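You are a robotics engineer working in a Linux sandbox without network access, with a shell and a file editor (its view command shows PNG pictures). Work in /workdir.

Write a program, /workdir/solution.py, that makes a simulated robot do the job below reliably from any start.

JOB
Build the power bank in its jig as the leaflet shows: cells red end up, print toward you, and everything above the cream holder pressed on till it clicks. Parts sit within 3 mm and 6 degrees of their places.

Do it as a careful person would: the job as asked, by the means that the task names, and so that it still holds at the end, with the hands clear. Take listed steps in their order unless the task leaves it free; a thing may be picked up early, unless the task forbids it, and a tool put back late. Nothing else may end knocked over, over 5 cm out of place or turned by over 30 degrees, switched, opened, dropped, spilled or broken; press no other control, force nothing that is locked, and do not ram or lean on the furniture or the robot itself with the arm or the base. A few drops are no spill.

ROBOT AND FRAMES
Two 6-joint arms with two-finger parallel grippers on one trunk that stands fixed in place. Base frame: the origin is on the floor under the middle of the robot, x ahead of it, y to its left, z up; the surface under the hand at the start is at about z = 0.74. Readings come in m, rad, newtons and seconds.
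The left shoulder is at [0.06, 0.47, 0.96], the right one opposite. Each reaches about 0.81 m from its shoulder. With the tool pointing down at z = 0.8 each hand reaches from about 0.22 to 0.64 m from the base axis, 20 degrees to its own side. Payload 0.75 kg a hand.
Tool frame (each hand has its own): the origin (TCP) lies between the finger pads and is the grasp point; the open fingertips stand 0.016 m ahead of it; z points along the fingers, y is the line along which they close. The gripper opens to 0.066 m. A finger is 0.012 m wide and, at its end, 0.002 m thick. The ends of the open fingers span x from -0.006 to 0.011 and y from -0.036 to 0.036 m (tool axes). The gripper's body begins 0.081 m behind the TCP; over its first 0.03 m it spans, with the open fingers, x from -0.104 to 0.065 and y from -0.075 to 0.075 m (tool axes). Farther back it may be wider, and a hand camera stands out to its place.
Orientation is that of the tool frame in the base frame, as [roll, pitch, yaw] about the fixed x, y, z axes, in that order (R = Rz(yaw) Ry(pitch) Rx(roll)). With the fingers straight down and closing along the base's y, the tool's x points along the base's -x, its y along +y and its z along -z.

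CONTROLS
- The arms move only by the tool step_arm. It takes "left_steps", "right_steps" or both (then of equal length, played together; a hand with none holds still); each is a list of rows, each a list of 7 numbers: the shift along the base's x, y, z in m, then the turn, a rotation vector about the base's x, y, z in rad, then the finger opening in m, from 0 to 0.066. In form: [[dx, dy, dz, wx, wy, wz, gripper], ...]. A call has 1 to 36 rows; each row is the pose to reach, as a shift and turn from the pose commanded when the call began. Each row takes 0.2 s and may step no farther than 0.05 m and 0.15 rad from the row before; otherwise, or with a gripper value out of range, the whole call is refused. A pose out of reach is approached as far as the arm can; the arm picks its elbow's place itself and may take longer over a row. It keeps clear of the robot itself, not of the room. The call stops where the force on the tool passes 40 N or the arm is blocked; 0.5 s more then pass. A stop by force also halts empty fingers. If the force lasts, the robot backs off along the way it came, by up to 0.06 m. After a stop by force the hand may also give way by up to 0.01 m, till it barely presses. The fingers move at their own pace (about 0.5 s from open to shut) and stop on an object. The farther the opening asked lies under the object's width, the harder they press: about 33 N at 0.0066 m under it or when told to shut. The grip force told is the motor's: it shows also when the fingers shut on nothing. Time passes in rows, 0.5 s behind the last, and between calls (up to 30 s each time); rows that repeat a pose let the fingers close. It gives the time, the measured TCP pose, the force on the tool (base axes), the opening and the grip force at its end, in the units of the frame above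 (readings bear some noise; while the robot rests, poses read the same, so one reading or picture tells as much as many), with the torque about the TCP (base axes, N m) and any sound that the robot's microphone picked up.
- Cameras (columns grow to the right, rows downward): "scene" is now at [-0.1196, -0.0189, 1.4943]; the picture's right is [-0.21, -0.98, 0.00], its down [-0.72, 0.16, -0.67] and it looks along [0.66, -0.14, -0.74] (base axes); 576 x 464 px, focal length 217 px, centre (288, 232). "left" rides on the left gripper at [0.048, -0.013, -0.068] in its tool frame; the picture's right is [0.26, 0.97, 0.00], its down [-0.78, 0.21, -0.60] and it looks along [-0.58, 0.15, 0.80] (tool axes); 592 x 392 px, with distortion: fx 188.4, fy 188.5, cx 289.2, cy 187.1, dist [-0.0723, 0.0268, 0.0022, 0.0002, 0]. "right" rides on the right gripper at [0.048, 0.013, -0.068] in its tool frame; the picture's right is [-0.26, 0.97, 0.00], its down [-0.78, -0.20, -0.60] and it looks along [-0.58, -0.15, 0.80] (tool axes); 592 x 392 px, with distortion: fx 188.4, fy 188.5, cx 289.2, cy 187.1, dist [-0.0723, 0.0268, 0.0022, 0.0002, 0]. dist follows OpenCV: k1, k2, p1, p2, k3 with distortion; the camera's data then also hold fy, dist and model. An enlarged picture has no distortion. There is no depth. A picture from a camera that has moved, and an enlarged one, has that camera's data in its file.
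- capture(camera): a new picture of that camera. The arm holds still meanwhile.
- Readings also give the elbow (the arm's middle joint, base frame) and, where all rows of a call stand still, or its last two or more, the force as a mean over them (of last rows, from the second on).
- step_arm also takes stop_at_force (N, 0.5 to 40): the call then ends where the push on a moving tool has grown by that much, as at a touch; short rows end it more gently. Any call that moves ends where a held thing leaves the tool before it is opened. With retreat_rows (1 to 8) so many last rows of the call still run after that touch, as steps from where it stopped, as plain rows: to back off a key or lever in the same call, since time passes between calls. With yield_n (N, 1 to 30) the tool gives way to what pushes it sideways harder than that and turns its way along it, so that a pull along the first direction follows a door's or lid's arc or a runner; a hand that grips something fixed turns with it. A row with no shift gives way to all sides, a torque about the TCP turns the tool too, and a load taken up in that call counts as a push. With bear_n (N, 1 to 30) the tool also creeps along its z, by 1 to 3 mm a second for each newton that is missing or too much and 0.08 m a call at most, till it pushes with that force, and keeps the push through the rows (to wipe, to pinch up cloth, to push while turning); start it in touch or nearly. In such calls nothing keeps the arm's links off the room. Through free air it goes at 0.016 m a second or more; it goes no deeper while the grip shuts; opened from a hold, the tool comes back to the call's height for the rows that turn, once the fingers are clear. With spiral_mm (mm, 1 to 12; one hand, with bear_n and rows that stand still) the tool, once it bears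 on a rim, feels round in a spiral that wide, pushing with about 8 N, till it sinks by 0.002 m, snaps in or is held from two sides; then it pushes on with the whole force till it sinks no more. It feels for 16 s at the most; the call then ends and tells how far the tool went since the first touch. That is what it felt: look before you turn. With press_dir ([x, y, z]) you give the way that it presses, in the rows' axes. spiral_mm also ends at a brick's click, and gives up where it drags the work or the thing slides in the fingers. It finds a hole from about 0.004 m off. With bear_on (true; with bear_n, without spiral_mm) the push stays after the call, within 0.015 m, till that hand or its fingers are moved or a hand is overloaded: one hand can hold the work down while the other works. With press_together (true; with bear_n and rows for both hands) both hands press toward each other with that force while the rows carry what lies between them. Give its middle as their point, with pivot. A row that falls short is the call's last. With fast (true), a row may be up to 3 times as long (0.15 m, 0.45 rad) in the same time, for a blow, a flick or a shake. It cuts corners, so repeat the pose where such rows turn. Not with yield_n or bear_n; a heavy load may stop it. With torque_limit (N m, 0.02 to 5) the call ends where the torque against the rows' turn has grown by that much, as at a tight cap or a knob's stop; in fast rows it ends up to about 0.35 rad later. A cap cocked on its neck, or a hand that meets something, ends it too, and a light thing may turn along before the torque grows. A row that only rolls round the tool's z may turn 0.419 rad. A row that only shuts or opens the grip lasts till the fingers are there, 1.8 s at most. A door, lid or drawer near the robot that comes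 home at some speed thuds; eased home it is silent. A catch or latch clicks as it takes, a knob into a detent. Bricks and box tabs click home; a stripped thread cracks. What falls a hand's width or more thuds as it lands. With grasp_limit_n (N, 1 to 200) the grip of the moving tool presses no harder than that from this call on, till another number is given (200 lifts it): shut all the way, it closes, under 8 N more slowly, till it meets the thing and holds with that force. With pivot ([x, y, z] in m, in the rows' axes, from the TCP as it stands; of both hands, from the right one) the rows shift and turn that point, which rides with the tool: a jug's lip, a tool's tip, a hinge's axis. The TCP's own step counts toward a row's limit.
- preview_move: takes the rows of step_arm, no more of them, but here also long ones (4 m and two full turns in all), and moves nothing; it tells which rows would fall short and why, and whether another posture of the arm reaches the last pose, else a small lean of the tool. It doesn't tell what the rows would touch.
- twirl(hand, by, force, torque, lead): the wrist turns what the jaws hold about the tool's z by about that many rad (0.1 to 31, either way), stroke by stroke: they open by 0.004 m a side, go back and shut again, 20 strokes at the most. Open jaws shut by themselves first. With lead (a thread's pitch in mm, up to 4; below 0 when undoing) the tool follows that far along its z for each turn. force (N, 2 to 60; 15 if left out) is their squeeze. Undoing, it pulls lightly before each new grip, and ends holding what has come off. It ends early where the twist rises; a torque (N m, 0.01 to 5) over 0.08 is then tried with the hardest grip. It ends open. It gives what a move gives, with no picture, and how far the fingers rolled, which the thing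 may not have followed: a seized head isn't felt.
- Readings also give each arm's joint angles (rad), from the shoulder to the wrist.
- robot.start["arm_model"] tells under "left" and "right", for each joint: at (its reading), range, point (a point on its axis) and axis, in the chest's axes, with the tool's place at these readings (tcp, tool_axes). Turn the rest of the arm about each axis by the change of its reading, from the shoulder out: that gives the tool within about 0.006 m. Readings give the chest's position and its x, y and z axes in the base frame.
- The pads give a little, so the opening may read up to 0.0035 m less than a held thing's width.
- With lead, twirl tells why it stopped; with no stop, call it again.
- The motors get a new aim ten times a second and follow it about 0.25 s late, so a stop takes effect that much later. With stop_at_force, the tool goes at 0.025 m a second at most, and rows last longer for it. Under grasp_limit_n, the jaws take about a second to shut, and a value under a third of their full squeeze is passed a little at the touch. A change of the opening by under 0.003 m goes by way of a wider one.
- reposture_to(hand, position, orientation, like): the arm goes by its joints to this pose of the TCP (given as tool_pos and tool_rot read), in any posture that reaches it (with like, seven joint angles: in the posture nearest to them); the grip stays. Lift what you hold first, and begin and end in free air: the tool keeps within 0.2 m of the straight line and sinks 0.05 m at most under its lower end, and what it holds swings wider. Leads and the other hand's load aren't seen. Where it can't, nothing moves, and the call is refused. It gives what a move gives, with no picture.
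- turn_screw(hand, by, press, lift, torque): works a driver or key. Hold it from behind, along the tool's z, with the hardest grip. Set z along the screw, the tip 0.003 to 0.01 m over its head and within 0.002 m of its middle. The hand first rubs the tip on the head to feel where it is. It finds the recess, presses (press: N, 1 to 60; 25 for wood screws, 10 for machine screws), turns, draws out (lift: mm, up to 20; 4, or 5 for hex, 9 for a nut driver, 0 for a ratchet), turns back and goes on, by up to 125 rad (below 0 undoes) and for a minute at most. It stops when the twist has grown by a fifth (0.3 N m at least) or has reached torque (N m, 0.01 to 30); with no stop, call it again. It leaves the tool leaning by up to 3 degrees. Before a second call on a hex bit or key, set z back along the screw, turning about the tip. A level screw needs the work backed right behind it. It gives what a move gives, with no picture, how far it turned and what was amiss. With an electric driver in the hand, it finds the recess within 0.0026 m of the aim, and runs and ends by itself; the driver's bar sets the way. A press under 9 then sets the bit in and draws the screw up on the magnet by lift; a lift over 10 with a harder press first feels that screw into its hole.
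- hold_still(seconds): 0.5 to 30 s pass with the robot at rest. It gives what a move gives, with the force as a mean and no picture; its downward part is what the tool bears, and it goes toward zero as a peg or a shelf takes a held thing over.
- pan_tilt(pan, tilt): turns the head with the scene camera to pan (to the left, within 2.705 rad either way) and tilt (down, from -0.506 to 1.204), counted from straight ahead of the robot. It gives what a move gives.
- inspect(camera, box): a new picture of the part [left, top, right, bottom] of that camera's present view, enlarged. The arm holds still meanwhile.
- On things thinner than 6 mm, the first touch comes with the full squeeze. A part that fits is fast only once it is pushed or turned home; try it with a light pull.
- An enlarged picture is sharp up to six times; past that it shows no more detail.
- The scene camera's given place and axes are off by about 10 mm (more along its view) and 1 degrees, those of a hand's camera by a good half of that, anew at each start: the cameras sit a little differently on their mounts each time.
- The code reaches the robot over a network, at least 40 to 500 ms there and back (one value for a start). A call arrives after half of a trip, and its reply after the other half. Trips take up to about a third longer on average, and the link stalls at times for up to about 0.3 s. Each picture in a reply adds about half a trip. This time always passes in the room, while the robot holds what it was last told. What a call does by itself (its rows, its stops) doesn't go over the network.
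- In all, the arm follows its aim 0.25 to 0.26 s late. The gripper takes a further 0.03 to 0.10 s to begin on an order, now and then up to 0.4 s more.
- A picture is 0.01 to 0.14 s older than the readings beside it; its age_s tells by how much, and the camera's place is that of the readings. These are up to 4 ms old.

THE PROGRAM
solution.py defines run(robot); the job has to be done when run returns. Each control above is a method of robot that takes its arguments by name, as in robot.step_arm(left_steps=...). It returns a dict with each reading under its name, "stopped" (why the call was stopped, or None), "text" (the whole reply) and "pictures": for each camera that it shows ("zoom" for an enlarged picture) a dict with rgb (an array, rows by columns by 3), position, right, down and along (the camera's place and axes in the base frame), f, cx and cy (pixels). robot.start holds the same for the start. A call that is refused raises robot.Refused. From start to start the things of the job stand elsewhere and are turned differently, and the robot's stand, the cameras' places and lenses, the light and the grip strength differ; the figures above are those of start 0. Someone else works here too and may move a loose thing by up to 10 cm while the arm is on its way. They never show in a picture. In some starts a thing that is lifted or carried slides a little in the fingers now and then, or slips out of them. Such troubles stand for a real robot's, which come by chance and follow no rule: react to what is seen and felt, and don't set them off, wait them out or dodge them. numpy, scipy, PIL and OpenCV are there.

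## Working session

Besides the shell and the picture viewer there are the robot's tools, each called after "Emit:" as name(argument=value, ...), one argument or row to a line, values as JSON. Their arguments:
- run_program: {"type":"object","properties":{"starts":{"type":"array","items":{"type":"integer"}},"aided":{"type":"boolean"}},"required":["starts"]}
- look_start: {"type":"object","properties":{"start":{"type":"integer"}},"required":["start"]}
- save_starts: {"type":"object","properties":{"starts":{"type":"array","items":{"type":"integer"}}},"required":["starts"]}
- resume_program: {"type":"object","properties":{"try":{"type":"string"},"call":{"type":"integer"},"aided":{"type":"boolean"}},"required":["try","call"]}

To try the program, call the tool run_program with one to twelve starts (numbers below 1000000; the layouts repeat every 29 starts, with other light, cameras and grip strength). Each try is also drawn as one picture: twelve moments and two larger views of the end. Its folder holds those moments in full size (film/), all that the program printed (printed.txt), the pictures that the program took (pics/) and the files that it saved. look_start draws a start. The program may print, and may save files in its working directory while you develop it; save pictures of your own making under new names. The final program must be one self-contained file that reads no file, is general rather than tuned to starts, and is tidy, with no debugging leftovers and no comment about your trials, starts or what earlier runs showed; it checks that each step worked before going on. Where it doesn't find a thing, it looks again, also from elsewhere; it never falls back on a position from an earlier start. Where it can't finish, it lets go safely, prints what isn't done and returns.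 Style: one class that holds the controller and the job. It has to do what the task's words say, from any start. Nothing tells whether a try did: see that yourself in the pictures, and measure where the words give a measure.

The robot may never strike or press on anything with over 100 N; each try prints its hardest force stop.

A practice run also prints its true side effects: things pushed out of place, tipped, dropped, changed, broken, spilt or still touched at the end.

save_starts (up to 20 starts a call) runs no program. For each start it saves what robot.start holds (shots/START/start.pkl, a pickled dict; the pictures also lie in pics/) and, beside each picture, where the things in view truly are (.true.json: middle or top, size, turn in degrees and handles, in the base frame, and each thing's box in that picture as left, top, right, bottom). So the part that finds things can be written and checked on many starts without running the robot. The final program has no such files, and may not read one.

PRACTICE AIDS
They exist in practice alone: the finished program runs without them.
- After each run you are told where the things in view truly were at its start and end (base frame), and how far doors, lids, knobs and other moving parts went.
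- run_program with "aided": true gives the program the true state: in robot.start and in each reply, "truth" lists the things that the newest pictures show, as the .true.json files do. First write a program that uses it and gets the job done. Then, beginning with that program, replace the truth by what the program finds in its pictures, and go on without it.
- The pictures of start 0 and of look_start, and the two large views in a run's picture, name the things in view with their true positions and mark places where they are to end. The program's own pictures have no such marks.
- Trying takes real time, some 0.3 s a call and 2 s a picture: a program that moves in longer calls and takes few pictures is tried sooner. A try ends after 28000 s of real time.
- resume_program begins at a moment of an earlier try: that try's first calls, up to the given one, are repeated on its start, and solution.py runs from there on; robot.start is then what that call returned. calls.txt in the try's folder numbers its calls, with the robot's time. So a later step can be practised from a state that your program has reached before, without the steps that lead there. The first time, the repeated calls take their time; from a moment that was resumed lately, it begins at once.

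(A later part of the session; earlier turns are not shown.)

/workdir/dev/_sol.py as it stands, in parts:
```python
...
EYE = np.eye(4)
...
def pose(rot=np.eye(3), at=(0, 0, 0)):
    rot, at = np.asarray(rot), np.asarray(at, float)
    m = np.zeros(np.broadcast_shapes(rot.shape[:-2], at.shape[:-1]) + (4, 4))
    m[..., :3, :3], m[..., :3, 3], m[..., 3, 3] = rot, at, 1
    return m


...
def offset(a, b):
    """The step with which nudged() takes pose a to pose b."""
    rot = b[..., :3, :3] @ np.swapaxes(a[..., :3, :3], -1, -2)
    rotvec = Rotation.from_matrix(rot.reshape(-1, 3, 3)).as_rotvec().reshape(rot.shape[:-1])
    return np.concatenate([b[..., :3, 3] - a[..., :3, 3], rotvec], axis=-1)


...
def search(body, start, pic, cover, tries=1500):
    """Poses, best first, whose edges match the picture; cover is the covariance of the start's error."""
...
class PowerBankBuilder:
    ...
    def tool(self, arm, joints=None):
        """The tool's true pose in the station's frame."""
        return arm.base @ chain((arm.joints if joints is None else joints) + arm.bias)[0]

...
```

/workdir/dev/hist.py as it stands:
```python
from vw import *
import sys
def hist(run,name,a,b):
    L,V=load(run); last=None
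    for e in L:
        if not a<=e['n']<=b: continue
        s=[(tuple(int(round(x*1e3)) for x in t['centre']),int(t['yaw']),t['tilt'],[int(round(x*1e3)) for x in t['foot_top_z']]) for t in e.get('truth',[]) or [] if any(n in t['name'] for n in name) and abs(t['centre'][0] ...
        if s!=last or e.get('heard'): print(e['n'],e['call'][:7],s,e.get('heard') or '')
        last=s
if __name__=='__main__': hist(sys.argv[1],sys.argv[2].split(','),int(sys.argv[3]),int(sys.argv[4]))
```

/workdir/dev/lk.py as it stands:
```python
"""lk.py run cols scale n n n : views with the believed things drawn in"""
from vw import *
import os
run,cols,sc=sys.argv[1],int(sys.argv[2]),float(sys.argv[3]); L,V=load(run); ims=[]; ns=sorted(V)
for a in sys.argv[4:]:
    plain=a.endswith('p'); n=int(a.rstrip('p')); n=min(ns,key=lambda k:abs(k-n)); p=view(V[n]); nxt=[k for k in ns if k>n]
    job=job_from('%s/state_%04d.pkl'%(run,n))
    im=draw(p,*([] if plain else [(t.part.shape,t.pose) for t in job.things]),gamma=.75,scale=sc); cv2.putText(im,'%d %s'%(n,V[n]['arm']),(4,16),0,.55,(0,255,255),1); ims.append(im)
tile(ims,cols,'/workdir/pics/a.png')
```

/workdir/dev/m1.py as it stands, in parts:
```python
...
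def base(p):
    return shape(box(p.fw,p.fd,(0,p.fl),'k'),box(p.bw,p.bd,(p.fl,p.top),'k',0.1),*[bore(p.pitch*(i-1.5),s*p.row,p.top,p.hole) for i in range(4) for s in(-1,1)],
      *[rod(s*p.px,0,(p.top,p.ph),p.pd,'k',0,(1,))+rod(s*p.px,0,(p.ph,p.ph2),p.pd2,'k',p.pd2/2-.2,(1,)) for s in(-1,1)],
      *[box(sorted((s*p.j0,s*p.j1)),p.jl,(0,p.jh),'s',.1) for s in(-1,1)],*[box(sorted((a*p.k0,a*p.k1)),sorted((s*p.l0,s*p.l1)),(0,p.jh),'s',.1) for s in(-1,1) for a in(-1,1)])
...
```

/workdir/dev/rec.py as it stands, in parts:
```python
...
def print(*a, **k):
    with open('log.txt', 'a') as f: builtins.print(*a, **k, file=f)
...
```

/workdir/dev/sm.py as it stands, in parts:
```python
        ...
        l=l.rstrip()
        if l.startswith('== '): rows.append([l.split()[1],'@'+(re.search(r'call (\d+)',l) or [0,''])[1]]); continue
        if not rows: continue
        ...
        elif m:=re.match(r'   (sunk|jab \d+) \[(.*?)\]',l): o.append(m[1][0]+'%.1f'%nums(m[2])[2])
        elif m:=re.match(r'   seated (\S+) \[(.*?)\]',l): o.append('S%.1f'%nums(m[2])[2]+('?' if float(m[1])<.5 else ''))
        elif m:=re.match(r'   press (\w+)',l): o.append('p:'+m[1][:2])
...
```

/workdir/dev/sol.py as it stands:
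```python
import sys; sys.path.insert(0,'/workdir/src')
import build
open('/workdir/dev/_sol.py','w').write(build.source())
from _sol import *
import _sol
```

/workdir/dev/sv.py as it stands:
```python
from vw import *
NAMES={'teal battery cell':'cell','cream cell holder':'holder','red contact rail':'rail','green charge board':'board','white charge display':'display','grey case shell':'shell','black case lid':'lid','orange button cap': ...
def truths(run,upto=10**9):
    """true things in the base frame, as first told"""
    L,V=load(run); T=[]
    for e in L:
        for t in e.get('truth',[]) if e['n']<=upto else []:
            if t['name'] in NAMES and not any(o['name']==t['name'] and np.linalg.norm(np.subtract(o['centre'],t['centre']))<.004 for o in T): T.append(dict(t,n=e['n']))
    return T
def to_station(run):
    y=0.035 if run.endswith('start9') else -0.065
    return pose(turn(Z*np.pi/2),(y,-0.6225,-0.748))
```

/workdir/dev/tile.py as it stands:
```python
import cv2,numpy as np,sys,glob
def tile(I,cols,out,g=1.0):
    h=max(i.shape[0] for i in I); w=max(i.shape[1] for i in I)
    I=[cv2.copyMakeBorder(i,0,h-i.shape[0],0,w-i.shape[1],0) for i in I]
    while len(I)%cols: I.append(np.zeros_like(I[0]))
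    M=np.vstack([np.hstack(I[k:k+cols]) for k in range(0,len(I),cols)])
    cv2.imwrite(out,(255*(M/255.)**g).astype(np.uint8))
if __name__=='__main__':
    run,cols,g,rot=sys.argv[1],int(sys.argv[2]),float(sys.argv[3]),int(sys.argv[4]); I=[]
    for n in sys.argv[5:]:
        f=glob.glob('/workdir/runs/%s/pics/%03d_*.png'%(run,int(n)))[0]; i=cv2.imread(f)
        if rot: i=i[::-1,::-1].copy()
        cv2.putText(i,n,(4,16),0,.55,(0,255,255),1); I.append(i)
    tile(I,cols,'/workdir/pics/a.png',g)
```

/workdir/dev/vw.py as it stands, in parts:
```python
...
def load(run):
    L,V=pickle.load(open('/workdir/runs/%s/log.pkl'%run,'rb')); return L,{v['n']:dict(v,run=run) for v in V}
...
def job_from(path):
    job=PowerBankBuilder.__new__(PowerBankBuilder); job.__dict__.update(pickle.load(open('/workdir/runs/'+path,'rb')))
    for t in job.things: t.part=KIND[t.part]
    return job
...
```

View /workdir/pics/a.png

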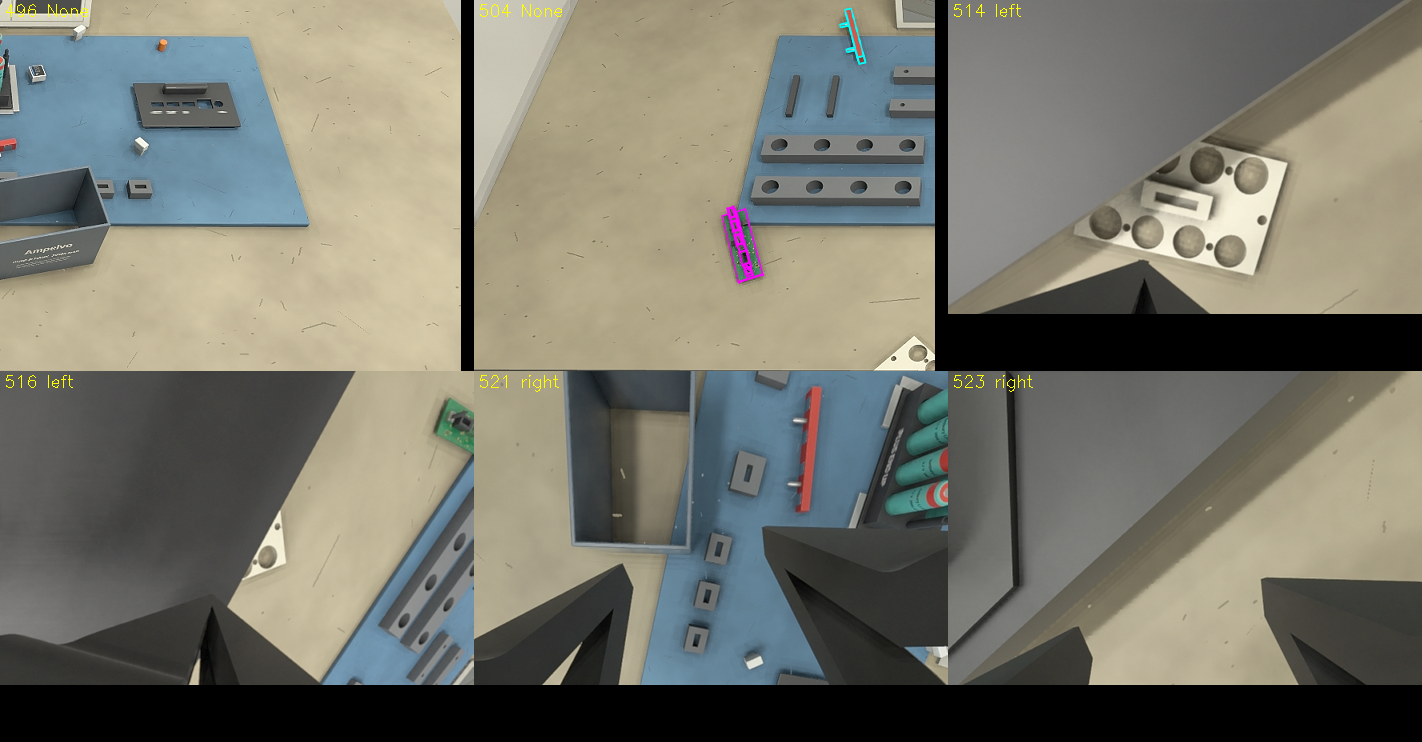

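```bash
cd /workdir/dev; awk '/^== display.*call 894/{f=1} /call 991/{f=0} f' ../runs/038_start38/log.txt | grep -v vote | cut -c1-150 | head -48; ./py hist.py 038_start38 xx 0 1; ./py - <<'E'
from vw import *
L,V=load('038_start38'); last=None
for e in L:
    if not 915<e['n']<960: continue
    T={t['name']:t for t in e.get('truth',[]) or []}
    if 'white charge display' in T and 'green charge board' in T:
        t,b=T['white charge display'],T['green charge board']
        d=(np.array(t['centre'])-b['centre'])*1e3
        print(e['n'],e['call'][:4],[round(-d[1]-24),round(d[0]),round(d[2]-5)],t['yaw']-b['yaw'],t['tilt'],b['centre'],b['yaw'],e.get('left_force'))
job=job_from('038_start38/state_%04d.pkl'%max(n for n in V if n<925)); a=job.arms[1]
print(a.joints,job.tool(a),a.grasp,a.base[:3,3],job.arms[0].base[:3,3])
print([(n,V[n]['arm']) for n in sorted(V) if 894<n<991])
E
```

```text
== display [24.  0. 75.] call 894 real 1620 owed 1 try 1
   examined display 1.45 [ 3.7  2.3 -0.5 10.8 25.3 20.2] tilt 88
  chart [38.5 35.3]
  start 35.4 left [ 0.     1.268 15.233] 0.02
   902 far 0.91/59 [-2.1  0.3  2. ] [-2. 49. -9.] sd [0.1 0.1 0.8] [15. 11.  7.]
   904 near 0.81/66 [ 0.2 -0.2 -0.6] [ 3. -5.  0.] sd [0.1 0.1 0.6] [13. 10.  6.]
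   907 at  [0.1 0.6 0.2] [-0. -1. -0.] 
   opening 18.7 for 20.0
   910 in hand 0.87/64 [ 0.4 -0.3  0.8] [-27.  40. -16.] sd [0.1 0.1 0.5] [15. 13.  6.]
  move left seat 31.4
   lowest 0.000375 [-0.6 -0.4 -0.4 -0.4 -0.4 -0.4 -0.4 -0.4 -0.4]
   914 stack left 0.70/316 [0.2 1.6 0.9] [-1. -0.  1.] sd [0.2 0.3 0.1] [3. 2. 4.]
   914   thing 0.75/61 [0.2 0.1 1.1] [-7.  3.  7.] sd [0.2 0.5 0.2] [10.  7. 11.]
   peck 919 [0. 0.] 1.5 [-2.8  0.6 10.5] [ 1.7 -0.1  5.3] [-15.  12.   2.] [3.7, -1.4, 3.9]
   921 stack left 0.72/277 [-0.2  0.2 -0.2] [0. 1. 1.] sd [0.2 0.3 0.1] [3. 2. 4.]
   921   thing 0.75/59 [-0.1  0.5  1.2] [-1.  4.  1.] sd [0.2 0.6 0.2] [10.  7. 12.]
   peck 925 [-0.2 -0.2] 0.5 [-1.9 -0.6 10.7] [ 1.5 -0.4  5.6] [-16.   6.   2.] [1.4, -2.4, 3.1]
   peck 928 [0.  0.5] 0.7 [-1.4  0.2 11.8] [1.2 0.7 5.4] [-16.  11.   2.] [1.8, -1.6, 4.7]
   930 stack left 0.73/263 [ 0.2  0.6 -0. ] [-1.  0. -0.] sd [0.2 0.4 0.1] [3. 2. 4.]
   930   thing 0.75/62 [1.5 0.7 3.5] [-1. -2. -7.] sd [0.2 0.5 0.2] [ 9.  7. 12.]
   931 stack right 0.56/392 [1.4 4.3 2. ] [-0.  0.  3.] sd [0.7 0.5 0.6] [3. 3. 3.]
   931   thing 0.00/0 [0. 0. 0.] [0. 0. 0.] sd [0.2 0.5 0.2] [ 9.  7. 12.]
   peck 936 [ 0.  -0.8] 0.5 [-1.9 -0.8  9.9] [ 0.8 -0.3  4.9] [-16.  13.   4.] [-1.0, -0.1, 5.2]
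   peck 940 [0. 1.] 0.9 [-1.9  0.4 12.6] [ 0.9 -0.7  5. ] [-16.  14.   7.] [-1.2, 2.1, 5.7]
   peck 945 [0. 1.] 0.7 [-2.   1.3  9.6] [1.8 0.6 5.2] [-14.  11.  -2.] [1.7, -1.3, 4.8]
   947 stack left 0.75/234 [ 0.1  0.4 -0.1] [-0.  1. -1.] sd [0.1 0.3 0.1] [3. 2. 4.]
   947   thing 0.76/61 [0.1 0.6 0.9] [ 0. -1. -3.] sd [0.1 0.5 0.1] [ 9.  6. 11.]
   948 stack right 0.56/405 [-0.  -0.4 -0.2] [-1.  1.  3.] sd [0.7 0.5 0.6] [3. 3. 3.]
   948   thing 0.00/0 [0. 0. 0.] [0. 0. 0.] sd [0.1 0.5 0.1] [ 9.  6. 11.]
   peck 953 [ 0.  -1.5] 2.4 [-0.8 -2.8 14.5] [ 1.5 -3.5  5.2] [-16.  15.   0.] [2.4, -2.9, 4.4]
   peck 960 [ 0.  -1.5] 0.6 [-1.6 -1.1 11.1] [ 1.3 -0.2  5.5] [-14.  10.   1.] [-3.0, 3.4, 6.6]
   peck 963 [ 0.2 -1.5] 0.9 [-1.9 -0.9 10.1] [ 2.2 -1.2  5.5] [-11.  11.  -1.] [1.5, -1.7, 4.4]
   965 stack left 0.75/210 [-0.  -0.1  0.4] [ 1.  1. -1.] sd [0.1 0.4 0.1] [3. 2. 4.]
   965   thing 0.76/68 [0.5 0.7 1.5] [  3. -11.   2.] sd [0.2 0.5 0.1] [ 9.  6. 12.]
   966 stack right 0.56/399 [0.1 0.1 0.1] [-1.  1.  2.] sd [0.7 0.5 0.6] [3. 3. 3.]
   966   thing 0.00/0 [0. 0. 0.] [0. 0. 0.] sd [0.2 0.5 0.1] [ 9.  6. 12.]
   peck 968 [0.2 1.5] 0.9 [-1.   1.9 10.7] [2.  2.5 5.1] [-14.  15.   3.] [1.7, -0.7, 4.5]
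   peck 974 [0.2 1.2] 0.7 [-1.1  1.5 11.9] [1.9 1.  4.9] [-14.  13.  -2.] [2.7, -2.8, 4.1]
   peck 980 [ 0.  -1.8] 1.3 [-2.4 -1.6  8.2] [ 2.6 -1.5  5.2] [-15.  13.  -2.] [1.4, -1.2, 3.4]
Snag: the display does not enter its seat.
   988 down  [-0.1  0.3 -1.1] [ 3. -2. -6.] 
1 repostu [] 
916 step [-1, -2, 9] -9.0 7 [0.624, 0.034, 0.827] -88.0 [1.8, -3.9, 1.9]
917 step [1, -1, 13] -10.0 7 [0.624, 0.034, 0.827] -88.0 [1.1, -2.4, -5.0]
918 step [-2, -1, 11] -9.0 7 [0.624, 0.034, 0.827] -88.0 [0.6, -2.9, 1.6]
919 step [1, 2, 6] -9.0 2 [0.624, 0.034, 0.827] -88.0 [3.7, -1.4, 3.9]
920 step [3, 2, 17] -9.0 7 [0.624, 0.034, 0.827] -88.0 [1.0, -3.1, -4.1]
921 insp [3, 2, 18] -9.0 7 [0.624, 0.034, 0.827] -88.0 None
922 step [0, 0, 13] -10.0 7 [0.624, 0.034, 0.827] -88.0 [10.9, -13.2, -5.8]
923 step [-1, -1, 10] -9.0 7 [0.624, 0.034, 0.827] -88.0 [2.1, -3.5, 1.2]
924 step [-1, 0, 11] -10.0 7 [0.624, 0.034, 0.827] -88.0 [-0.8, -0.5, 1.4]
925 step [1, 2, 6] -9.0 2 [0.624, 0.034, 0.827] -88.0 [1.4, -2.4, 3.1]
926 step [1, 2, 14] -10.0 7 [0.624, 0.034, 0.827] -88.0 [0.6, 1.0, -4.3]
927 step [-1, 1, 12] -9.0 7 [0.624, 0.034, 0.827] -88.0 [11.0, -14.0, -7.3]
928 step [0, 3, 6] -9.0 2 [0.624, 0.034, 0.827] -88.0 [1.8, -1.6, 4.7]
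929 step [1, 3, 15] -9.0 7 [0.624, 0.034, 0.827] -88.0 [1.0, -2.3, -4.3]
930 insp [2, 3, 18] -10.0 6 [0.624, 0.034, 0.827] -88.0 None
931 insp [2, 3, 18] -10.0 6 [0.624, 0.034, 0.827] -88.0 None
932 step [-1, 2, 14] -9.0 6 [0.624, 0.034, 0.827] -88.0 [2.9, -2.0, 1.9]
933 step [-1, 1, 13] -9.0 6 [0.624, 0.034, 0.827] -88.0 [2.1, -1.3, 2.6]
934 step [-1, 0, 9] -9.0 7 [0.624, 0.034, 0.827] -88.0 [-7.1, 7.1, 3.4]
935 step [0, 1, 11] -9.0 7 [0.624, 0.034, 0.827] -88.0 [3.6, -2.0, -4.4]
936 step [1, 1, 5] -9.0 2 [0.625, 0.034, 0.827] -88.0 [-1.0, -0.1, 5.2]
937 step [1, 3, 15] -9.0 7 [0.624, 0.034, 0.827] -88.0 [-0.4, 0.7, -5.1]
938 step [0, 1, 12] -9.0 7 [0.624, 0.034, 0.827] -88.0 [9.6, -13.3, -5.5]
939 step [-1, 1, 13] -9.0 7 [0.624, 0.034, 0.827] -88.0 [9.2, -12.9, -5.4]
940 step [1, 2, 6] -9.0 2 [0.624, 0.034, 0.827] -88.0 [-1.2, 2.1, 5.7]
941 step [2, 3, 16] -9.0 6 [0.624, 0.034, 0.827] -88.0 [-2.0, 1.4, -3.7]
942 step [-1, 2, 13] -9.0 6 [0.624, 0.034, 0.827] -88.0 [10.3, -13.3, -6.4]
943 step [-3, 2, 9] -9.0 7 [0.624, 0.034, 0.827] -88.0 [1.2, -1.6, 1.4]
944 step [-2, 2, 10] -9.0 7 [0.624, 0.034, 0.827] -88.0 [0.9, 0.4, -4.5]
945 step [1, 4, 6] -9.0 2 [0.624, 0.034, 0.827] -88.0 [1.7, -1.3, 4.8]
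946 step [1, 3, 14] -9.0 7 [0.624, 0.034, 0.827] -88.0 [-1.6, 0.8, -4.4]
947 insp [1, 3, 14] -9.0 7 [0.624, 0.034, 0.827] -88.0 None
948 insp [1, 4, 15] -9.0 7 [0.624, 0.034, 0.827] -88.0 None
949 step [1, 1, 13] -9.0 6 [0.624, 0.034, 0.827] -88.0 [11.0, -12.3, -5.2]
950 step [0, 0, 7] -9.0 7 [0.624, 0.034, 0.827] -88.0 [-6.2, 7.8, 2.7]
951 step [1, 0, 14] -9.0 6 [0.624, 0.034, 0.827] -88.0 [2.2, -3.3, -5.2]
952 step [2, 0, 15] -9.0 6 [0.624, 0.034, 0.827] -88.0 [1.8, -3.2, 2.0]
953 step [4, 1, 6] -9.0 2 [0.624, 0.034, 0.827] -88.0 [2.4, -2.9, 4.4]
954 step [3, 1, 12] -9.0 7 [0.624, 0.034, 0.827] -88.0 [-0.6, 0.8, -3.9]
955 step [1, 0, 10] -9.0 7 [0.624, 0.034, 0.827] -88.0 [10.0, -13.7, -6.0]
956 step [1, 1, 14] -9.0 6 [0.624, 0.034, 0.827] -88.0 [2.8, -3.5, -5.5]
957 step [0, 0, 10] -9.0 7 [0.624, 0.034, 0.827] -88.0 [0.8, -1.1, 2.1]
958 step [-1, 0, 6] -9.0 7 [0.624, 0.034, 0.827] -88.0 [-8.9, 11.0, 3.8]
959 step [0, 1, 12] -9.0 6 [0.624, 0.034, 0.827] -88.0 [4.4, -6.1, -5.8]
[-0.89  1.13  0.82  1.6   0.75 -1.73] [[-0.07 -0.99  0.11  0.03]
 [-0.29  0.13  0.95 -0.01]
 [-0.95  0.04 -0.3   0.11]
 [ 0.    0.    0.    1.  ]] [[-0.01 -1.    0.04 -0.  ]
 [-0.22  0.04  0.98 -0.02]
 [-0.98  0.   -0.22  0.02]
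 [ 0.    0.    0.    1.  ]] [-0.44 -0.57  0.21] [ 0.51 -0.55  0.21]
[(895, None), (896, None), (897, None), (899, 'left'), (902, 'left'), (904, 'left'), (910, 'left'), (914, 'left'), (921, 'left'), (930, 'left'), (931, 'right'), (947, 'left'), (948, 'right'), (965, 'left'), (966, 'right')]
```

```bash
cd /workdir/dev; cat ideal.py; ./py - <<'E'
from vw import *
L,V=load('038_start38')
e=[e for e in L if e['n']==919][0]
for t in e['truth']:
    if 'cell' not in t['name'] or 'holder' in t['name']: print(t['name'],t['centre'],t['yaw'],t['tilt'])
for n in (914,921,930,947):
    job=job_from('038_start38/state_%04d.pkl'%n); a=job.arms[1]; d=a.held
    print(n,np.degrees(offset(EYE,d.pose)[3:]),np.degrees(np.arctan2(d.pose[1,0],d.pose[0,0])),np.degrees(offset(a.home,a.base)[3:]))
E
time ./py ideal.py -v display,plug,button,lid,shell 9
```

```text
"""ideal.py [-v] starts... : the planner on surveyed layouts with a perfect robot"""
from sv import *
import _sol, time, traceback, os, builtins
VERB='-v' in sys.argv
if not VERB: _sol.print=lambda *a,**k:None
def layout(s):
    runs=[r for r in ('029_start%d'%s,'028_start%d'%s) if os.path.exists('/workdir/runs/'+r)]
    job=job_from(runs[0]+'/final.pkl'); S=to_station(runs[0])
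    if s==3: job.things=[t for t in job.things if np.linalg.norm(t.pose[:2,3]-[.312,-.087])>.02]+[mk(PLUG,257,112,-8,20)]
    if s==11: job.things.append(mk(PLUG,205,-115,0,40))
    for t in job.things:
        if t.part is CELL and t.pose[2,2]<-.9: t.pose=pose(at=np.r_[t.pose[:2,3],0])
    for o in truths(runs[0]):
        part=KIND[NAMES[o['name']]]; c=carry(S,np.array(o['centre']))
        if not any(t.part is part and np.linalg.norm(carry(t.pose,part.middle)-c)<.02 for t in job.things):
            R=turn(Z*(o['yaw']+90)*DEG)@turn(X*o['tilt']*DEG); job.things.append(Record(part=part,pose=pose(R,c-R@part.middle),mishaps=0,seated=False,faced=True))
    for t in job.things:
        t.faced=True
        if t.part is SHELL and t.pose[2,2]>.999: t.pose=shifted(t.pose,Z*((ground(carry(t.pose,t.part.points))-carry(t.pose,t.part.points)[:,2]).max()))
    return job
def mk(part,x,y,z,yaw): return Record(part=part,pose=pose(turn(Z*yaw*DEG),np.array([x,y,z])*MM),mishaps=0,seated=False,faced=True)
_sol.locate=lambda body,start,pic,cover,tries=0: Record(pose=start,seems=start,match=1.0,seen=99,cover=cover)
class Bot:
    n=0
    class Refused(Exception): pass
class Ideal(PowerBankBuilder):
    def lead(self,arm,joints,ways): return np.zeros(6)
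    def trace(self,*a): pass
    def moved(self,arm,j):
        self.robot.n+=1; arm.joints=arm.aim=np.array(j)
        if arm.held:
            arm.held.pose=self.tool(arm)@inverse(arm.grasp)
        return {'stopped':None,arm.name+'_force':0}
    def play(self,arm,aims,width=None):
        if width is not None: arm.width=width; arm.opening=max(width,self.pending if width==0 else 0)
        return self.moved(arm,aims[-1])
    def swing(self,arm,joints,splits=2): self.moved(arm,joints)
    def look(self,arm,points=None):
        self.robot.n+=1; return Record(hands=[],pose=EYE,blockers=None)
    def face(self,*a): pass
    def survey(self,part):
        for a in self.arms: self.park(a)
        self.robot.n+=3; return []
    def examine(self,thing,scene): self.robot.n+=4
    def grasp(self,arm,thing,pick,*a):
        self.pending=pick.width; self.acts.append(('T' if self.other(arm).held else 'P')+arm.name[0]+('' if thing.part is self.now else '('+thing.part.name+')')+('%.0f'%pick.cost if pick.cost>12 else '')+('~%.0f'%(np.linalg.norm(offset(pick.aim,pick.grasp)[3:])/DEG) if not np.allclose(pick.aim,pick.grasp) else ''))
        try: return super().grasp(arm,thing,pick,*a)
        finally: self.pending=0
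    def set_down(self,arm,goal,*a):
        self.acts.append('R'+('' if arm.held.part is self.now else '('+arm.held.part.name+')')); return super().set_down(arm,goal,*a)
    def insert(self,arm,goal):
        seat=goal
        c=self.seat_costs(arm,arm.held.part,seat,arm.grasp[None],np.array([arm.grip_width]),self.obstacles())[1].min()
        self.acts.append('I%.0f'%c); thing=arm.held; super().insert(arm,goal); thing.pose=pose(thing.pose[:3,:3].round(),goal[:3,3]) if thing.part.turns is not ROUND else pose(at=goal[:3,3])
    def shove(self,thing,stroke):
        self.acts.append('SHOVE%s%.0f%s'%(stroke.arm.name[0],stroke.cost,(offset(thing.pose,stroke.end)[[0,1,5]]*[1e3,1e3,57]).round())); super().shove(thing,stroke)
        p=carry(thing.pose,thing.part.points); thing.pose=shifted(thing.pose,Z*(ground(p)-p[:,2]).max())
    def press(self,*a):
        self.fast=self.due; super().press(*a)
    def register(self,arm,thing,seat): return self.look(arm)
    def measure(self,*a): return 1
    def inspect_seat(self,*a): self.robot.n+=1; return 0
def evaluate(s,only=None):
    job=layout(s); job.__class__=Ideal; job.robot=Bot(); job.__dict__.pop('owed',0); job.due=job.fast=job.mishaps=job.fumbles=0; job.popped=0; job.built=[]; job.press_tilt=55*DEG; job.nearer=job.arms[int(job.midline>0)]; [setattr(a,'declined',np.zeros((0,6))) for a in job.arms]; job.last_seen={}; job.faults=[]; job.pending=0; out=[]; t0=time.time()
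    for part,seat in job.to_do():
        job.acts=[]; job.now=part; job.due=job.fast=0
        if only and part.name not in only: ok=False
        else:
            if VERB: print('==',part.name)
            n=len(out); 
            for _ in range(5):
                try: job.due=job.fast=0; job.mount(part,seat); ok=True; break
                except Snag as e:
                    ok=False
                    if 'shoved' not in str(e): job.acts.append('!!%s!!'%e); break
            out.append(part.name[:2]+':'+''.join(a+',' for a in job.acts)[:-1])
        if not ok:
            t=next((a.held for a in job.arms if a.held),None) or min(job.loose(part),key=lambda t:-t.pose[0,3])
            for a in job.arms: a.held=None; job.moved(a,PARKED); a.base=a.home
            t.pose=seat; t.seated=True
    print(s,'calls',job.robot.n,'cpu %.0f'%(time.time()-t0),' '.join(out),flush=True)
if __name__=='__main__':
    only=[a for a in sys.argv[1:] if a in KIND]
    for s in [int(a) for a in sys.argv[1:] if a.isdigit()] or range(19): evaluate(s,only)
cream cell holder [0.624, 0.034, 0.812] -90.0 0
red contact rail [0.602, 0.034, 0.816] 91.0 0
red contact rail [0.646, 0.034, 0.816] 91.0 0
green charge board [0.624, 0.034, 0.827] -88.0 0
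white charge display [0.626, 0.009, 0.838] -97.0 2
grey case shell [0.552, -0.144, 0.792] -37.0 0
black case lid [0.55, -0.4, 0.756] 13.0 6
orange button cap [0.452, -0.053, 0.755] -84.0 0
914 [-5.05  3.01 -5.1 ] -5.227997757763199 [0. 0. 0.]
921 [-4.94  2.55 -5.06] -5.170561946187022 [ 0.06  0.02 -0.05]
930 [-4.93  2.79 -5.11] -5.222680221329772 [ 0.03 -0.07 -0.09]
947 [-5.19  2.77 -5.17] -5.28771066566026 [ 0.11 -0.08 -0.09]
== cell
  chart [15.2 12.2]
  start 12.3 left [ 2.25  1.3  55.5 ] 0.0185
   opening 18.5 for 18.5
  move left seat 12.2
   lowest 0.005 [-1.1 -1.1 -1.1 -1.  -0.   1.   2.   3.   4. ]
   peck 23 [0. 0.] 0.0 [-1.8  0.  23. ] [-0. -0. 10.] [-21.  16.  -0.] 0
   sunk [-0. -0.  5.] [-0.  0. -0.] 0
== cell
  chart [8.5 5.5]
  start 5.6 left [-0.67  2.51 55.5 ] 0.0185
   opening 18.5 for 18.5
  move left seat 5.5
   lowest 0.006 [-0.5 -0.5 -0.5 -0.5 -0.5 -0.3  0.7  1.7  2.7]
   peck 49 [0. 0.] 0.0 [-1.8  0.  23. ] [-0. -0. 10.] [-21.  16.  -0.] 0
   sunk [-0. -0.  6.] [-0. -0.  0.] 0
== cell
  chart [6.5 3.5]
  start 3.6 left [-1.84  1.84 55.5 ] 0.0185
   opening 18.5 for 18.5
  move left seat 3.5
   lowest 0.005 [-3.2 -2.8 -1.8 -0.8  0.2  1.2  2.2  3.2  4.2]
   peck 76 [0. 0.] 0.0 [-1.8 -0.  23. ] [ 0.  0. 10.] [-21.  16.   0.] 0
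   sunk [0. 0. 5.] [-0.  0.  0.] 0
== cell
  chart [2.9 0.9]
  start 1.0 left [-0.   2.6 55.5] 0.0185
   opening 18.5 for 18.5
  move left seat 0.9
   lowest 0.0 [10.2 10.7 10.7 11.  12.  12.2 12.2 12.2 12.2]
   peck 104 [0. 0.] 0.0 [-1.8  0.  23. ] [-0. -0. 10.] [-21.  16.   0.] 0
   sunk [-0.  -0.  -1.5] [-0. -0. -0.] 0
== cell
  chart [4.5 1.5]
  start 1.6 left [ 2.05 -0.55 54.88] 0.0185
   opening 18.5 for 18.5
  move left seat 1.5
   lowest 0.0 [4.8 4.8 4.8 4.8 4.8 4.8 4.8 4.8 4.8]
   peck 131 [0. 0.] 0.0 [-1.8  0.  23. ] [-0. -0. 10.] [-21.  16.   0.] 0
   sunk [-0.  -0.  -1.5] [-0.  0. -0.] 0
== cell
  chart [4.3 1.3]
  start 1.4 left [ 1.84 -1.06 54.88] 0.0185
   opening 18.5 for 18.5
  move left seat 1.3
   lowest 0.0 [4.8 4.8 4.8 4.8 4.8 4.8 4.8 4.8 4.8]
   peck 157 [0. 0.] 0.0 [-1.8  0.  23. ] [-0. -0. 10.] [-21.  16.   0.] 0
   sunk [-0.  -0.  -1.5] [-0. -0.  0.] 0
== cell
  chart [4.1 1.1]
  start 1.2 left [ 2.05  0.55 54.88] 0.0185
   opening 18.5 for 18.5
  move left seat 1.1
   lowest 0.0 [7.7 7.7 7.7 7.7 7.7 7.7 7.7 7.7 7.7]
   peck 183 [0. 0.] 0.0 [-1.8  0.  23. ] [-0.  0. 10.] [-21.  16.   0.] 0
   sunk [-0.   0.  -1.5] [-0.  0. -0.] 0
== cell
  chart [4. 1.]
  start 8.9 left [ 0.15 -1.41 56.25] 0.0185
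   opening 18.5 for 18.5
  move left seat 3.8
   lowest 0.0 [3.3 3.3 3.3 3.3 3.3 3.3 3.3 3.3 3.7]
   peck 209 [0. 0.] 0.0 [-1.8  0.  23. ] [ 0.  0. 10.] [-21.  16.   0.] 0
   sunk [-0.   0.  -1.5] [0. 0. 0.] 0
== holder
  chart [17.5  4.4]
  start 12.1 left [ 0.    0.71 12.79] 0.039799999999999995
   opening 39.8 for 39.8
  move left seat 10.4
   lowest 0.0095 [6.8 6.8 6.9 7.  7.  7.1 7.1 7.2 7.3]
   peck 237 [0. 0.] 0.0 [-0.4  0.  18. ] [-0.  0.  5.] [ 0.  0. -0.] 0
== rail
  chart [6.9 3.9]
  start 11.9 left [26.   0.  19.5] 0.012
   opening 12.0 for 12.0
  move left pass 11.1
   opening 12.0 for 12.0
  move right pass 7.4
   opening 12.0 for 12.0
  move left seat 2.4
   lowest 0.0 [1.6 1.6 1.6 1.6 1.9 2.2 2.6 3.  3.2]
   peck 293 [0. 0.] 0.0 [-1.2  0.  10.8] [ 0.  -0.  -2.2] [-0. -0. -0.] 0
   press rail [ 26. -22.  78.] tilt 41 roll 0
   alight 303 0.0 [0.4 0.5 3.7] [-0.2 -0.3 -1.6]
== rail
  chart [16.9 13.9]
  start 22.2 left [40.48 -1.93 16.7 ] 0.0088
   opening 8.8 for 8.8
  move left pass 20.4
   opening 8.8 for 8.8
  move right pass 17.3
   opening 12.0 for 12.0
  move left seat 12.4
   lowest 0.0 [2.  2.  2.  2.3 2.7 2.8 2.8 2.8 3.1]
   peck 361 [0. 0.] 0.0 [-1.2 -0.  10.8] [ 0.   0.  -2.2] [ 0. -0.  0.] 0
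   press rail [26. 22. 78.] tilt 57 roll 0
   alight 371 0.0 [0.4 0.5 3.7] [-0.2 -0.3 -1.6]
== board
  chart [5.7 1.2]
  start 8.8 left [ 3.   0.  15.5] 0.007
   opening 7.0 for 7.0
  move left pass 8.7
   opening 27.0 for 27.0
  move right pass 4.7
   opening 54.4 for 54.4
  move left seat 1.2
   lowest 0.0 [3.9 4.3 4.7 5.1 5.1 5.3 5.6 6.  6.4]
   peck 427 [0. 0.] 0.0 [-1.8  0.  12. ] [ 0.  0. -1.] [-26.   8.   0.] 0
   press board [ 3.  0. 89.] tilt 41 roll 0
   alight 437 0.0 [0.4 0.5 3.7] [-0.2 -0.3 -1.6]
== display
  chart [33.6 30.4]
  start 39.0 left [ 0. -0. 12.] 0.02
   opening 20.0 for 20.0
  move left pass 38.6
   opening 9.5 for 9.5
  move right rest 33.6
  start 30.5 left [ 0.    1.27 15.23] 0.02
   opening 20.0 for 20.0
  move left seat 29.9
   lowest 0.003 [-1.8 -1.8 -1.8 -1.6 -1.2 -0.8 -0.5 -0.2  0.2]
   peck 495 [0. 0.] 0.0 [-1.8  0.  11. ] [-0.  0. -2.] [-26.  16.   0.] 0
   press display [24.  0. 91.] tilt 49 roll 0
   alight 505 0.0 [0.4 0.5 3.7] [-0.2 -0.2 -1.6]
== shell
  chart [5. 1.]
  start 6.8 right [  1.41 -36.5   77.59] 0.003
   opening 3.0 for 3.0
  move right rest 6.6
  start 3.5 left [-60.5   19.41  77.59] 0.003
   opening 3.0 for 3.0
  move left seat 2.7
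   lowest 0.0 [0.5 0.5 0.5 0.7 1.7 2.7 2.8 2.8 3.8]
   peck 548 [0. 0.] 0.0 [-1.8  0.  65. ] [-0.  0. 52.] [-0.  0.  0.] 0
   sunk [-0.   0.  30.4] [-0.  0.  0.] 0
   peck 551 [0. 0.] 0.0 [-1.8  0.  23.4] [-0.   0.  10.4] [-0.  0.  0.] 0
   sunk [-0.   0.  -1.5] [-0.  0.  0.] 0
   press shell [  0. -36.  92.] tilt 33 roll 0
   alight 562 0.0 [0.4 0.5 3.7] [-0.2 -0.3 -1.6]
== lid
  chart [18.9 12.2]
  start 26.2 right [ 0.  19.2 14. ] 0.011
   opening 11.0 for 11.0
  move right rest 26.0
  start 22.9 left [ 0.52 19.2  14.07] 0.011
   opening 11.0 for 11.0
  move left pass 22.7
   opening 8.0 for 8.0
  move right pass 16.9
   opening 55.0 for 55.0
  move left seat 12.2
   lowest 0.0 [4.7 5.1 5.5 5.9 6.2 6.6 7.  7.4 7.7]
   peck 635 [0. 0.] 0.0 [-1.8 -0.  10. ] [ 0.  0. -3.] [-10.   8.  -0.] 0
   press lid [-4. -9. 95.] tilt 41 roll 0
   alight 645 0.0 [0.3 0.5 3.7] [-0.2 -0.3 -1.6]
    F 3.0 [-2.2 -3.5 -9.3] 0
    F 6.0 [ -4.5  -7.1 -18.5] 0
    F 9.0 [ -6.9 -10.8 -27.7] 0
    F 12.0 [ -9.4 -14.7 -36.6] 0
    F 15.0 [-11.9 -18.6 -45.5] 0
    F 18.0 [-14.5 -22.7 -54.3] 0
== button
  chart [ 8.4 10. ]
  start 13.0 right [0.71 1.22 8.59] 0.01
   opening 10.0 for 10.0
  move right seat 10.4
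   lowest 0.005 [-1.3 -1.2 -1.6 -1.  -1.3 -1.1 -0.4  0.2  0.8]
   peck 678 [0. 0.] 0.0 [-1.8  0.  14.2] [-0.   0.   1.2] [-21. -16.   0.] 0
   press button [42.  0. 99.] tilt 57 roll 0
   alight 688 0.0 [-0.3  0.4  3.7] [ 0.2 -0.2 -1.5]
== plug
  chart [8.2 3.6]
  start 9.9 left [ 0.   -0.71 15.79] 0.016
   opening 16.0 for 16.0
  move left seat 9.6
   lowest 0.0 [0.7 1.  1.2 1.5 1.7 2.  2.2 2.5 2.7]
   alight 716 0.0 [0.4 0.4 3.7] [-0.3 -0.3 -1.5]
    F 2.0 [-0.1 -3.9 -8.8] 0
   jab 718 [-3.5 -2.3 -5.3] [-31.  -3.   7.]
   press plug [  3.   0. 104.] tilt 41 roll 0
   alight 728 0.0 [0.3 0.4 3.7] [-0.2 -0.2 -1.6]
== plug
  chart [6.9 2.4]
  start 18.7 right [ 0.    0.71 15.79] 0.016
   opening 16.0 for 16.0
  move right rest 14.3
  start 7.8 left [ 0.    0.97 16.24] 0.016
   opening 16.0 for 16.0
  move left seat 5.6
   lowest 0.0 [0.5 0.8 1.  1.3 1.5 1.8 2.  2.3 2.5]
   alight 771 0.0 [0.4 0.4 3.7] [-0.3 -0.3 -1.6]
    F 2.0 [-1.7 -2.6 -8.9] 0
   jab 773 [-3.5 -0.1 -5.5] [-31.  -5.   9.]
   press plug [-37.   0. 104.] tilt 41 roll 0
   alight 783 0.0 [0.3 0.4 3.7] [-0.2 -0.2 -1.6]
== plug
  chart [26.  21.5]
  start 41.5 right [-0.    0.71 15.79] 0.016
   opening 16.0 for 16.0
  move right pass 33.7
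   opening 4.7 for 4.7
  move left rest 29.3
  start 26.1 right [0. 0. 5.] 0.0047
   opening 4.7 for 4.7
  move right pass 25.0
   opening 16.0 for 16.0
  move left seat 19.5
   lowest 0.001 [-1.2 -1.  -0.7 -0.5 -0.2 -0.2 -0.2 -0.2 -0.2]
   alight 857 0.0 [0.4 0.4 3.7] [-0.3 -0.3 -1.6]
    F 2.0 [-1.1 -3.1 -9. ] 0
   jab 859 [-3.5 -0.9 -5.6] [-31.  -6.  10.]
   press plug [-17.   0. 104.] tilt 41 roll 0
   alight 869 0.0 [0.3 0.4 3.7] [-0.2 -0.2 -1.6]
9 calls 872 cpu 95 ce:Pl12,I12 ce:Pl,I5 ce:Pl,I3 ce:Pl,I1 ce:Pl,I2 ce:Pl,I1 ce:Pl,I1 ce:Pl,I4 ho:Pl12,I5 ra:Pl,Tr,Tl,I2 ra:Pl22,Tr20,Tl17,I4 bo:Pl,Tr,Tl,I1 di:Pl39,Tr39,R,Pl30,I21 sh:Pr,R,Pl,I3 li:Pr26,R,Pl23,Tr23,Tl17,I7 bu:Pr13,I10 pl:Pl,I4 pl:Pr19,R,Pl,I6 pl:Pr41,Tl34,R,Pr26,Tl25,I14
real	1m37.902s
user	1m27.523s
sys	0m9.981s
```

```bash
cd /workdir/dev; cat > /tmp/a.py <<'E'
from vw import *
import re
for k in (29,32,34,36,38,40,41,43,44,45,46):
    run='038_start%d'%k; txt=open('/workdir/runs/%s/log.txt'%run).read()
    a=txt.index('== display'); n=int(re.search(r'call (\d+)',txt[a:])[1])
    seated=re.findall(r'seated (\S+) \[(.*?)\]',txt[:a])[-1]
    L,V=load(run); e=[e for e in L if e['n']<=n+4 and e.get('truth')][-1]
    T=[(t['name'].split()[-1],[round(-(t['centre'][1]+.065)*1e3),round((t['centre'][0]-.6225)*1e3,1)],(t['yaw']+135)%90-45) for t in e['truth'] if any(w in t['name'] for w in ('holder','rail','board','base'))]
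    print(k,T,'measured',seated)
E
./py /tmp/a.py; python3 sm.py 038 display,plug 29,34,36,40,41,43,44,45,46 200
```

```text
29 [('holder', [0, 0.5], 0.0), ('rail', [0, 22.5], 0.0), ('rail', [0, -21.5], 0.0), ('board', [0, 0.5], -1.0)] measured ('0.80', '  0.    0.2   0.2   7.1   2.9 -27.5')
32 [('holder', [-1, 0.5], -1.0), ('rail', [0, 22.5], -2.0), ('rail', [-1, -21.5], -1.0), ('board', [0, 0.5], 0.0)] measured ('0.79', ' 0.   0.2  0.3  8.  -4.5  7.9')
34 [('holder', [0, 1.5], 0.0), ('rail', [0, 23.5], -1.0), ('rail', [0, -20.5], 0.0), ('board', [0, 1.5], 0.0)] measured ('0.75', '-0.   0.1  0.2  7.4 -2.9  3.4')
36 [('holder', [-1, 1.5], 0.0), ('rail', [-1, -20.5], 0.0), ('rail', [-1, 23.5], 1.0), ('board', [-1, 1.5], 0.0)] measured ('0.82', '-0.1  0.2  0.2 12.4  5.6 -0.7')
38 [('holder', [-99, 1.5], 1.0), ('rail', [-99, -20.5], 1.0), ('rail', [-99, 23.5], 2.0), ('board', [-99, 1.5], 2.0)] measured ('0.79', '-0.2 -0.   0.4 10.2 11.7 26. ')
40 [('holder', [-1, 1.5], 0.0), ('rail', [-1, -20.5], 0.0), ('rail', [-1, 23.5], -1.0), ('board', [-1, 1.5], -1.0)] measured ('0.80', '  0.    0.1   0.2   3.7  -7.8 -10. ')
41 [('holder', [-1, 0.5], 0.0), ('rail', [-1, 23.5], 0.0), ('rail', [-1, -20.5], 0.0), ('board', [-1, 1.5], 0.0)] measured ('0.85', '-0.1  0.1  0.2  6.2  4.6  3.6')
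43 [('holder', [-1, 0.5], 0.0), ('rail', [-1, 22.5], -1.0), ('rail', [0, -21.5], 0.0), ('board', [0, 0.5], -1.0)] measured ('0.80', '  0.    0.1   0.2   4.4  -8.  -23.9')
44 [('holder', [-1, 0.5], 0.0), ('rail', [0, -21.5], -1.0), ('rail', [0, 22.5], -1.0), ('board', [0, 0.5], -1.0)] measured ('0.73', ' 0.1  0.5  0.2 12.4 -6.8 -8.1')
45 [('holder', [0, 0.5], -1.0), ('rail', [0, 22.5], -2.0), ('rail', [0, -21.5], 0.0), ('board', [0, 0.5], 0.0)] measured ('0.77', ' 0.   0.2  0.3  9.1 -1.2 16.8')
46 [('holder', [-1, 1.5], 0.0), ('rail', [-1, -20.5], 0.0), ('rail', [-1, 23.5], 0.0), ('board', [-1, 1.5], 0.0)] measured ('0.81', '-0.1  0.2  0.1 12.5  3.6 -2. ')
29 display @799 P19.2r pass pass seat12.3 <snap> k2 S0.2
29 plug @1110 P4.5r seat4.2 j-0.1 S0.6 p:pl <snap> S0.5
29 plug @1173 P11.0r pass pass seat3.1 <snap> j0.7 S2.2
29 plug @1252 P26.9S [plug was hard to take and has been shoved aside]
29 plug @1275 P24.3l pass seat19.6 j2.8 S3.4 p:pl S1.9 p:pl S1.6 p:pl <pop> <snap,snap> S0.6
34 display @657 P21.2r rest P16.0l pass seat12.4 <snap> k1 S0.7
34 plug @912 P3.5r seat1.3 <snap> j-0.6 S1.3
34 plug @955 P6.7r [plug is not where it was]
34 plug @969 P21.7r pass pass seat1.7 <snap> j-0.2 S0.3
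34 plug @1042 P30.0r seat28.3 <snap> j1.9 S1.3
36 display @848 P19.2r pass pass seat6.1 <snap> k0 S0.4
36 plug @1087 P2.9r seat0.9 j0.4 <pop> [something came loose under plug] <snap>
36 plug @1142 P5.3r seat10.7 j2.8 S2.2 p:pl <snap> S1.1
36 plug @1198 P5.7r seat1.6 <snap> j2.0 S0.4
36 plug @1240 P19.2r seat22.3 j2.7 S2.4 p:pl <snap> S0.9
40 display @764 P19.5r pass <thud> [display slipped out of fingers]
40 display @802 P15.1l rest P11.7r rest P11.9r seat12.0 <snap> k0 S0.5
40 plug @1067 P3.2r seat2.3 <snap> j0.3 S1.1
40 plug @1110 P13.3r pass pass seat6.2 <snap> j-0.4 S0.6
40 plug @1184 P38.5r pass pass seat19.4 <snap> j-0.3 <pop> S2.4 p:pl <snap> S0.9
41 display @681 P20.3r pass pass seat13.1 k2 S1.5 p:di <snap> S0.5
41 plug @980 P2.5r seat2.3 <snap> j1.2 S1.4
41 plug @1019 P7.2r seat5.4 <snap> j1.1 S0.8
41 plug @1061 P22.6r seat19.2 <snap> j0.1 <pop> S1.3 p:pl <snap>
43 display @1021 P21.4r pass pass seat13.4 k8 <snap> k1 <pop> S1.6
43 plug @1327 P2.6r seat2.9 <snap> j1.2 S0.6
43 plug @1364 P12.8r pass pass seat10.4 <snap> j1.1 S0.4
43 plug @1442 P22.2r seat9.8 <snap> j0.1 <pop> S0.8 p:pl <snap>
44 display @761 P19.2r pass pass rest P11.5r seat10.8 <snap> k1 S0.5
44 plug @1077 P4.5r seat1.1 j-0.2 S-0.7 p:pl <snap> S0.8
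44 plug @1139 P12.2r pass pass seat7.4 <snap> j0.3 S0.7
44 plug @1216 P29.1r pass pass seat23.0 j0.1 <pop> S0.3 p:pl <snap> <snap>
45 display @774 P11.9r rest P11.5r seat12.4 <snap> k0 S0.6
45 plug @1018 P2.5r seat3.1 j3.7 <pop> j-0.6 S0.1
45 plug @1075 p:pl <snap> <snap> P9.5r seat9.7 <pop> j1.2 S-0.2
45 plug @1139 p:pl <snap> p:pl p:li p:li p:pl <snap> P35.9r seat18.9 j0.2 <pop> S1.0 p:pl <snap,snap>
46 display @770 P22.5l pass rest P11.4r seat10.7 <snap> k1 S0.5
46 plug @1006 P2.9r seat2.8 j8.7 <snap> j0.1 S-0.3
46 plug @1075 P9.7r seat9.7 <snap> j1.1 S0.7
46 plug @1111 P19.0r seat24.9 j4.2 j3.3 S3.6 S4.8 [plug is not in its seat]
46 plug @1186 P23.4r seat23.0 <snap> j1.0 <pop> S1.9 p:pl <snap>
```

```bash
cd /workdir/dev; cat > /tmp/a.py <<'E'
from vw import *
L,V=load('038_start32')
for e in L:
    if 1154<=e['n']<=1162:
        print(e['n'],e['call'],e.get('refused',''),e.get('right_tool_pos'),e.get('right_tool_rot'),e.get('right_joint angles'),e.get('right_force'),e.get('right_gripper_width'),len(e['kw'].get('right_steps',[])), np.round(e['kw'].get('right_steps',[[0]])[-1],3),e.get('heard'))
E
./py /tmp/a.py; ./py lk.py 038_start32 3 0.8 1137p 1138p 1156p 1157p 1172p 1187p
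```

```text
1154 step_arm  [0.6186, -0.0603, 0.865] [-2.88, 0.719, -1.374] [0.476, 1.175, 0.0, 0.433, 0.649, 1.105, -1.365] [-0.8, 5.5, 17.7] 0.0077 2 [-0.   -0.   -0.01 -0.03 -0.    0.    0.  ] None
1155 step_arm  [0.6185, -0.0603, 0.8678] [-2.88, 0.716, -1.37] [0.476, 1.18, 0.0, 0.412, 0.642, 1.121, -1.356] [-14.0, -6.6, -1.4] 0.0077 2 [-0.    0.03  0.06  0.1  -0.07  0.01  0.  ] pop
1156 inspect  None None None None None 0 [0] None
1157 inspect  None None None None None 0 [0] None
1158 step_arm  [0.6185, -0.0603, 0.8679] [-2.88, 0.716, -1.37] [0.476, 1.18, 0.0, 0.41, 0.642, 1.121, -1.356] [-8.9, -4.4, -1.5] 0.0077 0 [0] None
1159 reposture_to  [0.6185, -0.0603, 0.8679] [-2.88, 0.716, -1.368] [0.476, 1.18, 0.0, 0.41, 0.641, 1.121, -1.356] [-8.9, -4.2, -0.7] 0.0077 0 [0] None
1160 step_arm  [0.6144, -0.0632, 0.8735] [-2.925, 0.693, -1.392] [0.476, 1.215, 0.0, 0.307, 0.606, 1.213, -1.293] [-11.1, -5.5, -4.7] 0.0077 5 [-0.   -0.    0.02 -0.02  0.01  0.01  0.  ] pop
1161 reposture_to  [0.475, 0.0064, 0.9369] [-2.895, 0.806, -1.075] [0.646, 0.789, 0.0, 0.976, 0.836, 1.084, -1.614] [12.6, 9.9, -0.7] 0.0077 0 [0] None
1162 reposture_to  [0.3027, -0.0077, 0.7994] [3.023, 0.818, -1.15] [0.81, 0.752, 0.0, 1.564, 1.075, 0.949, -1.955] [7.7, 7.0, -5.2] 0.0077 0 [0] None
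```

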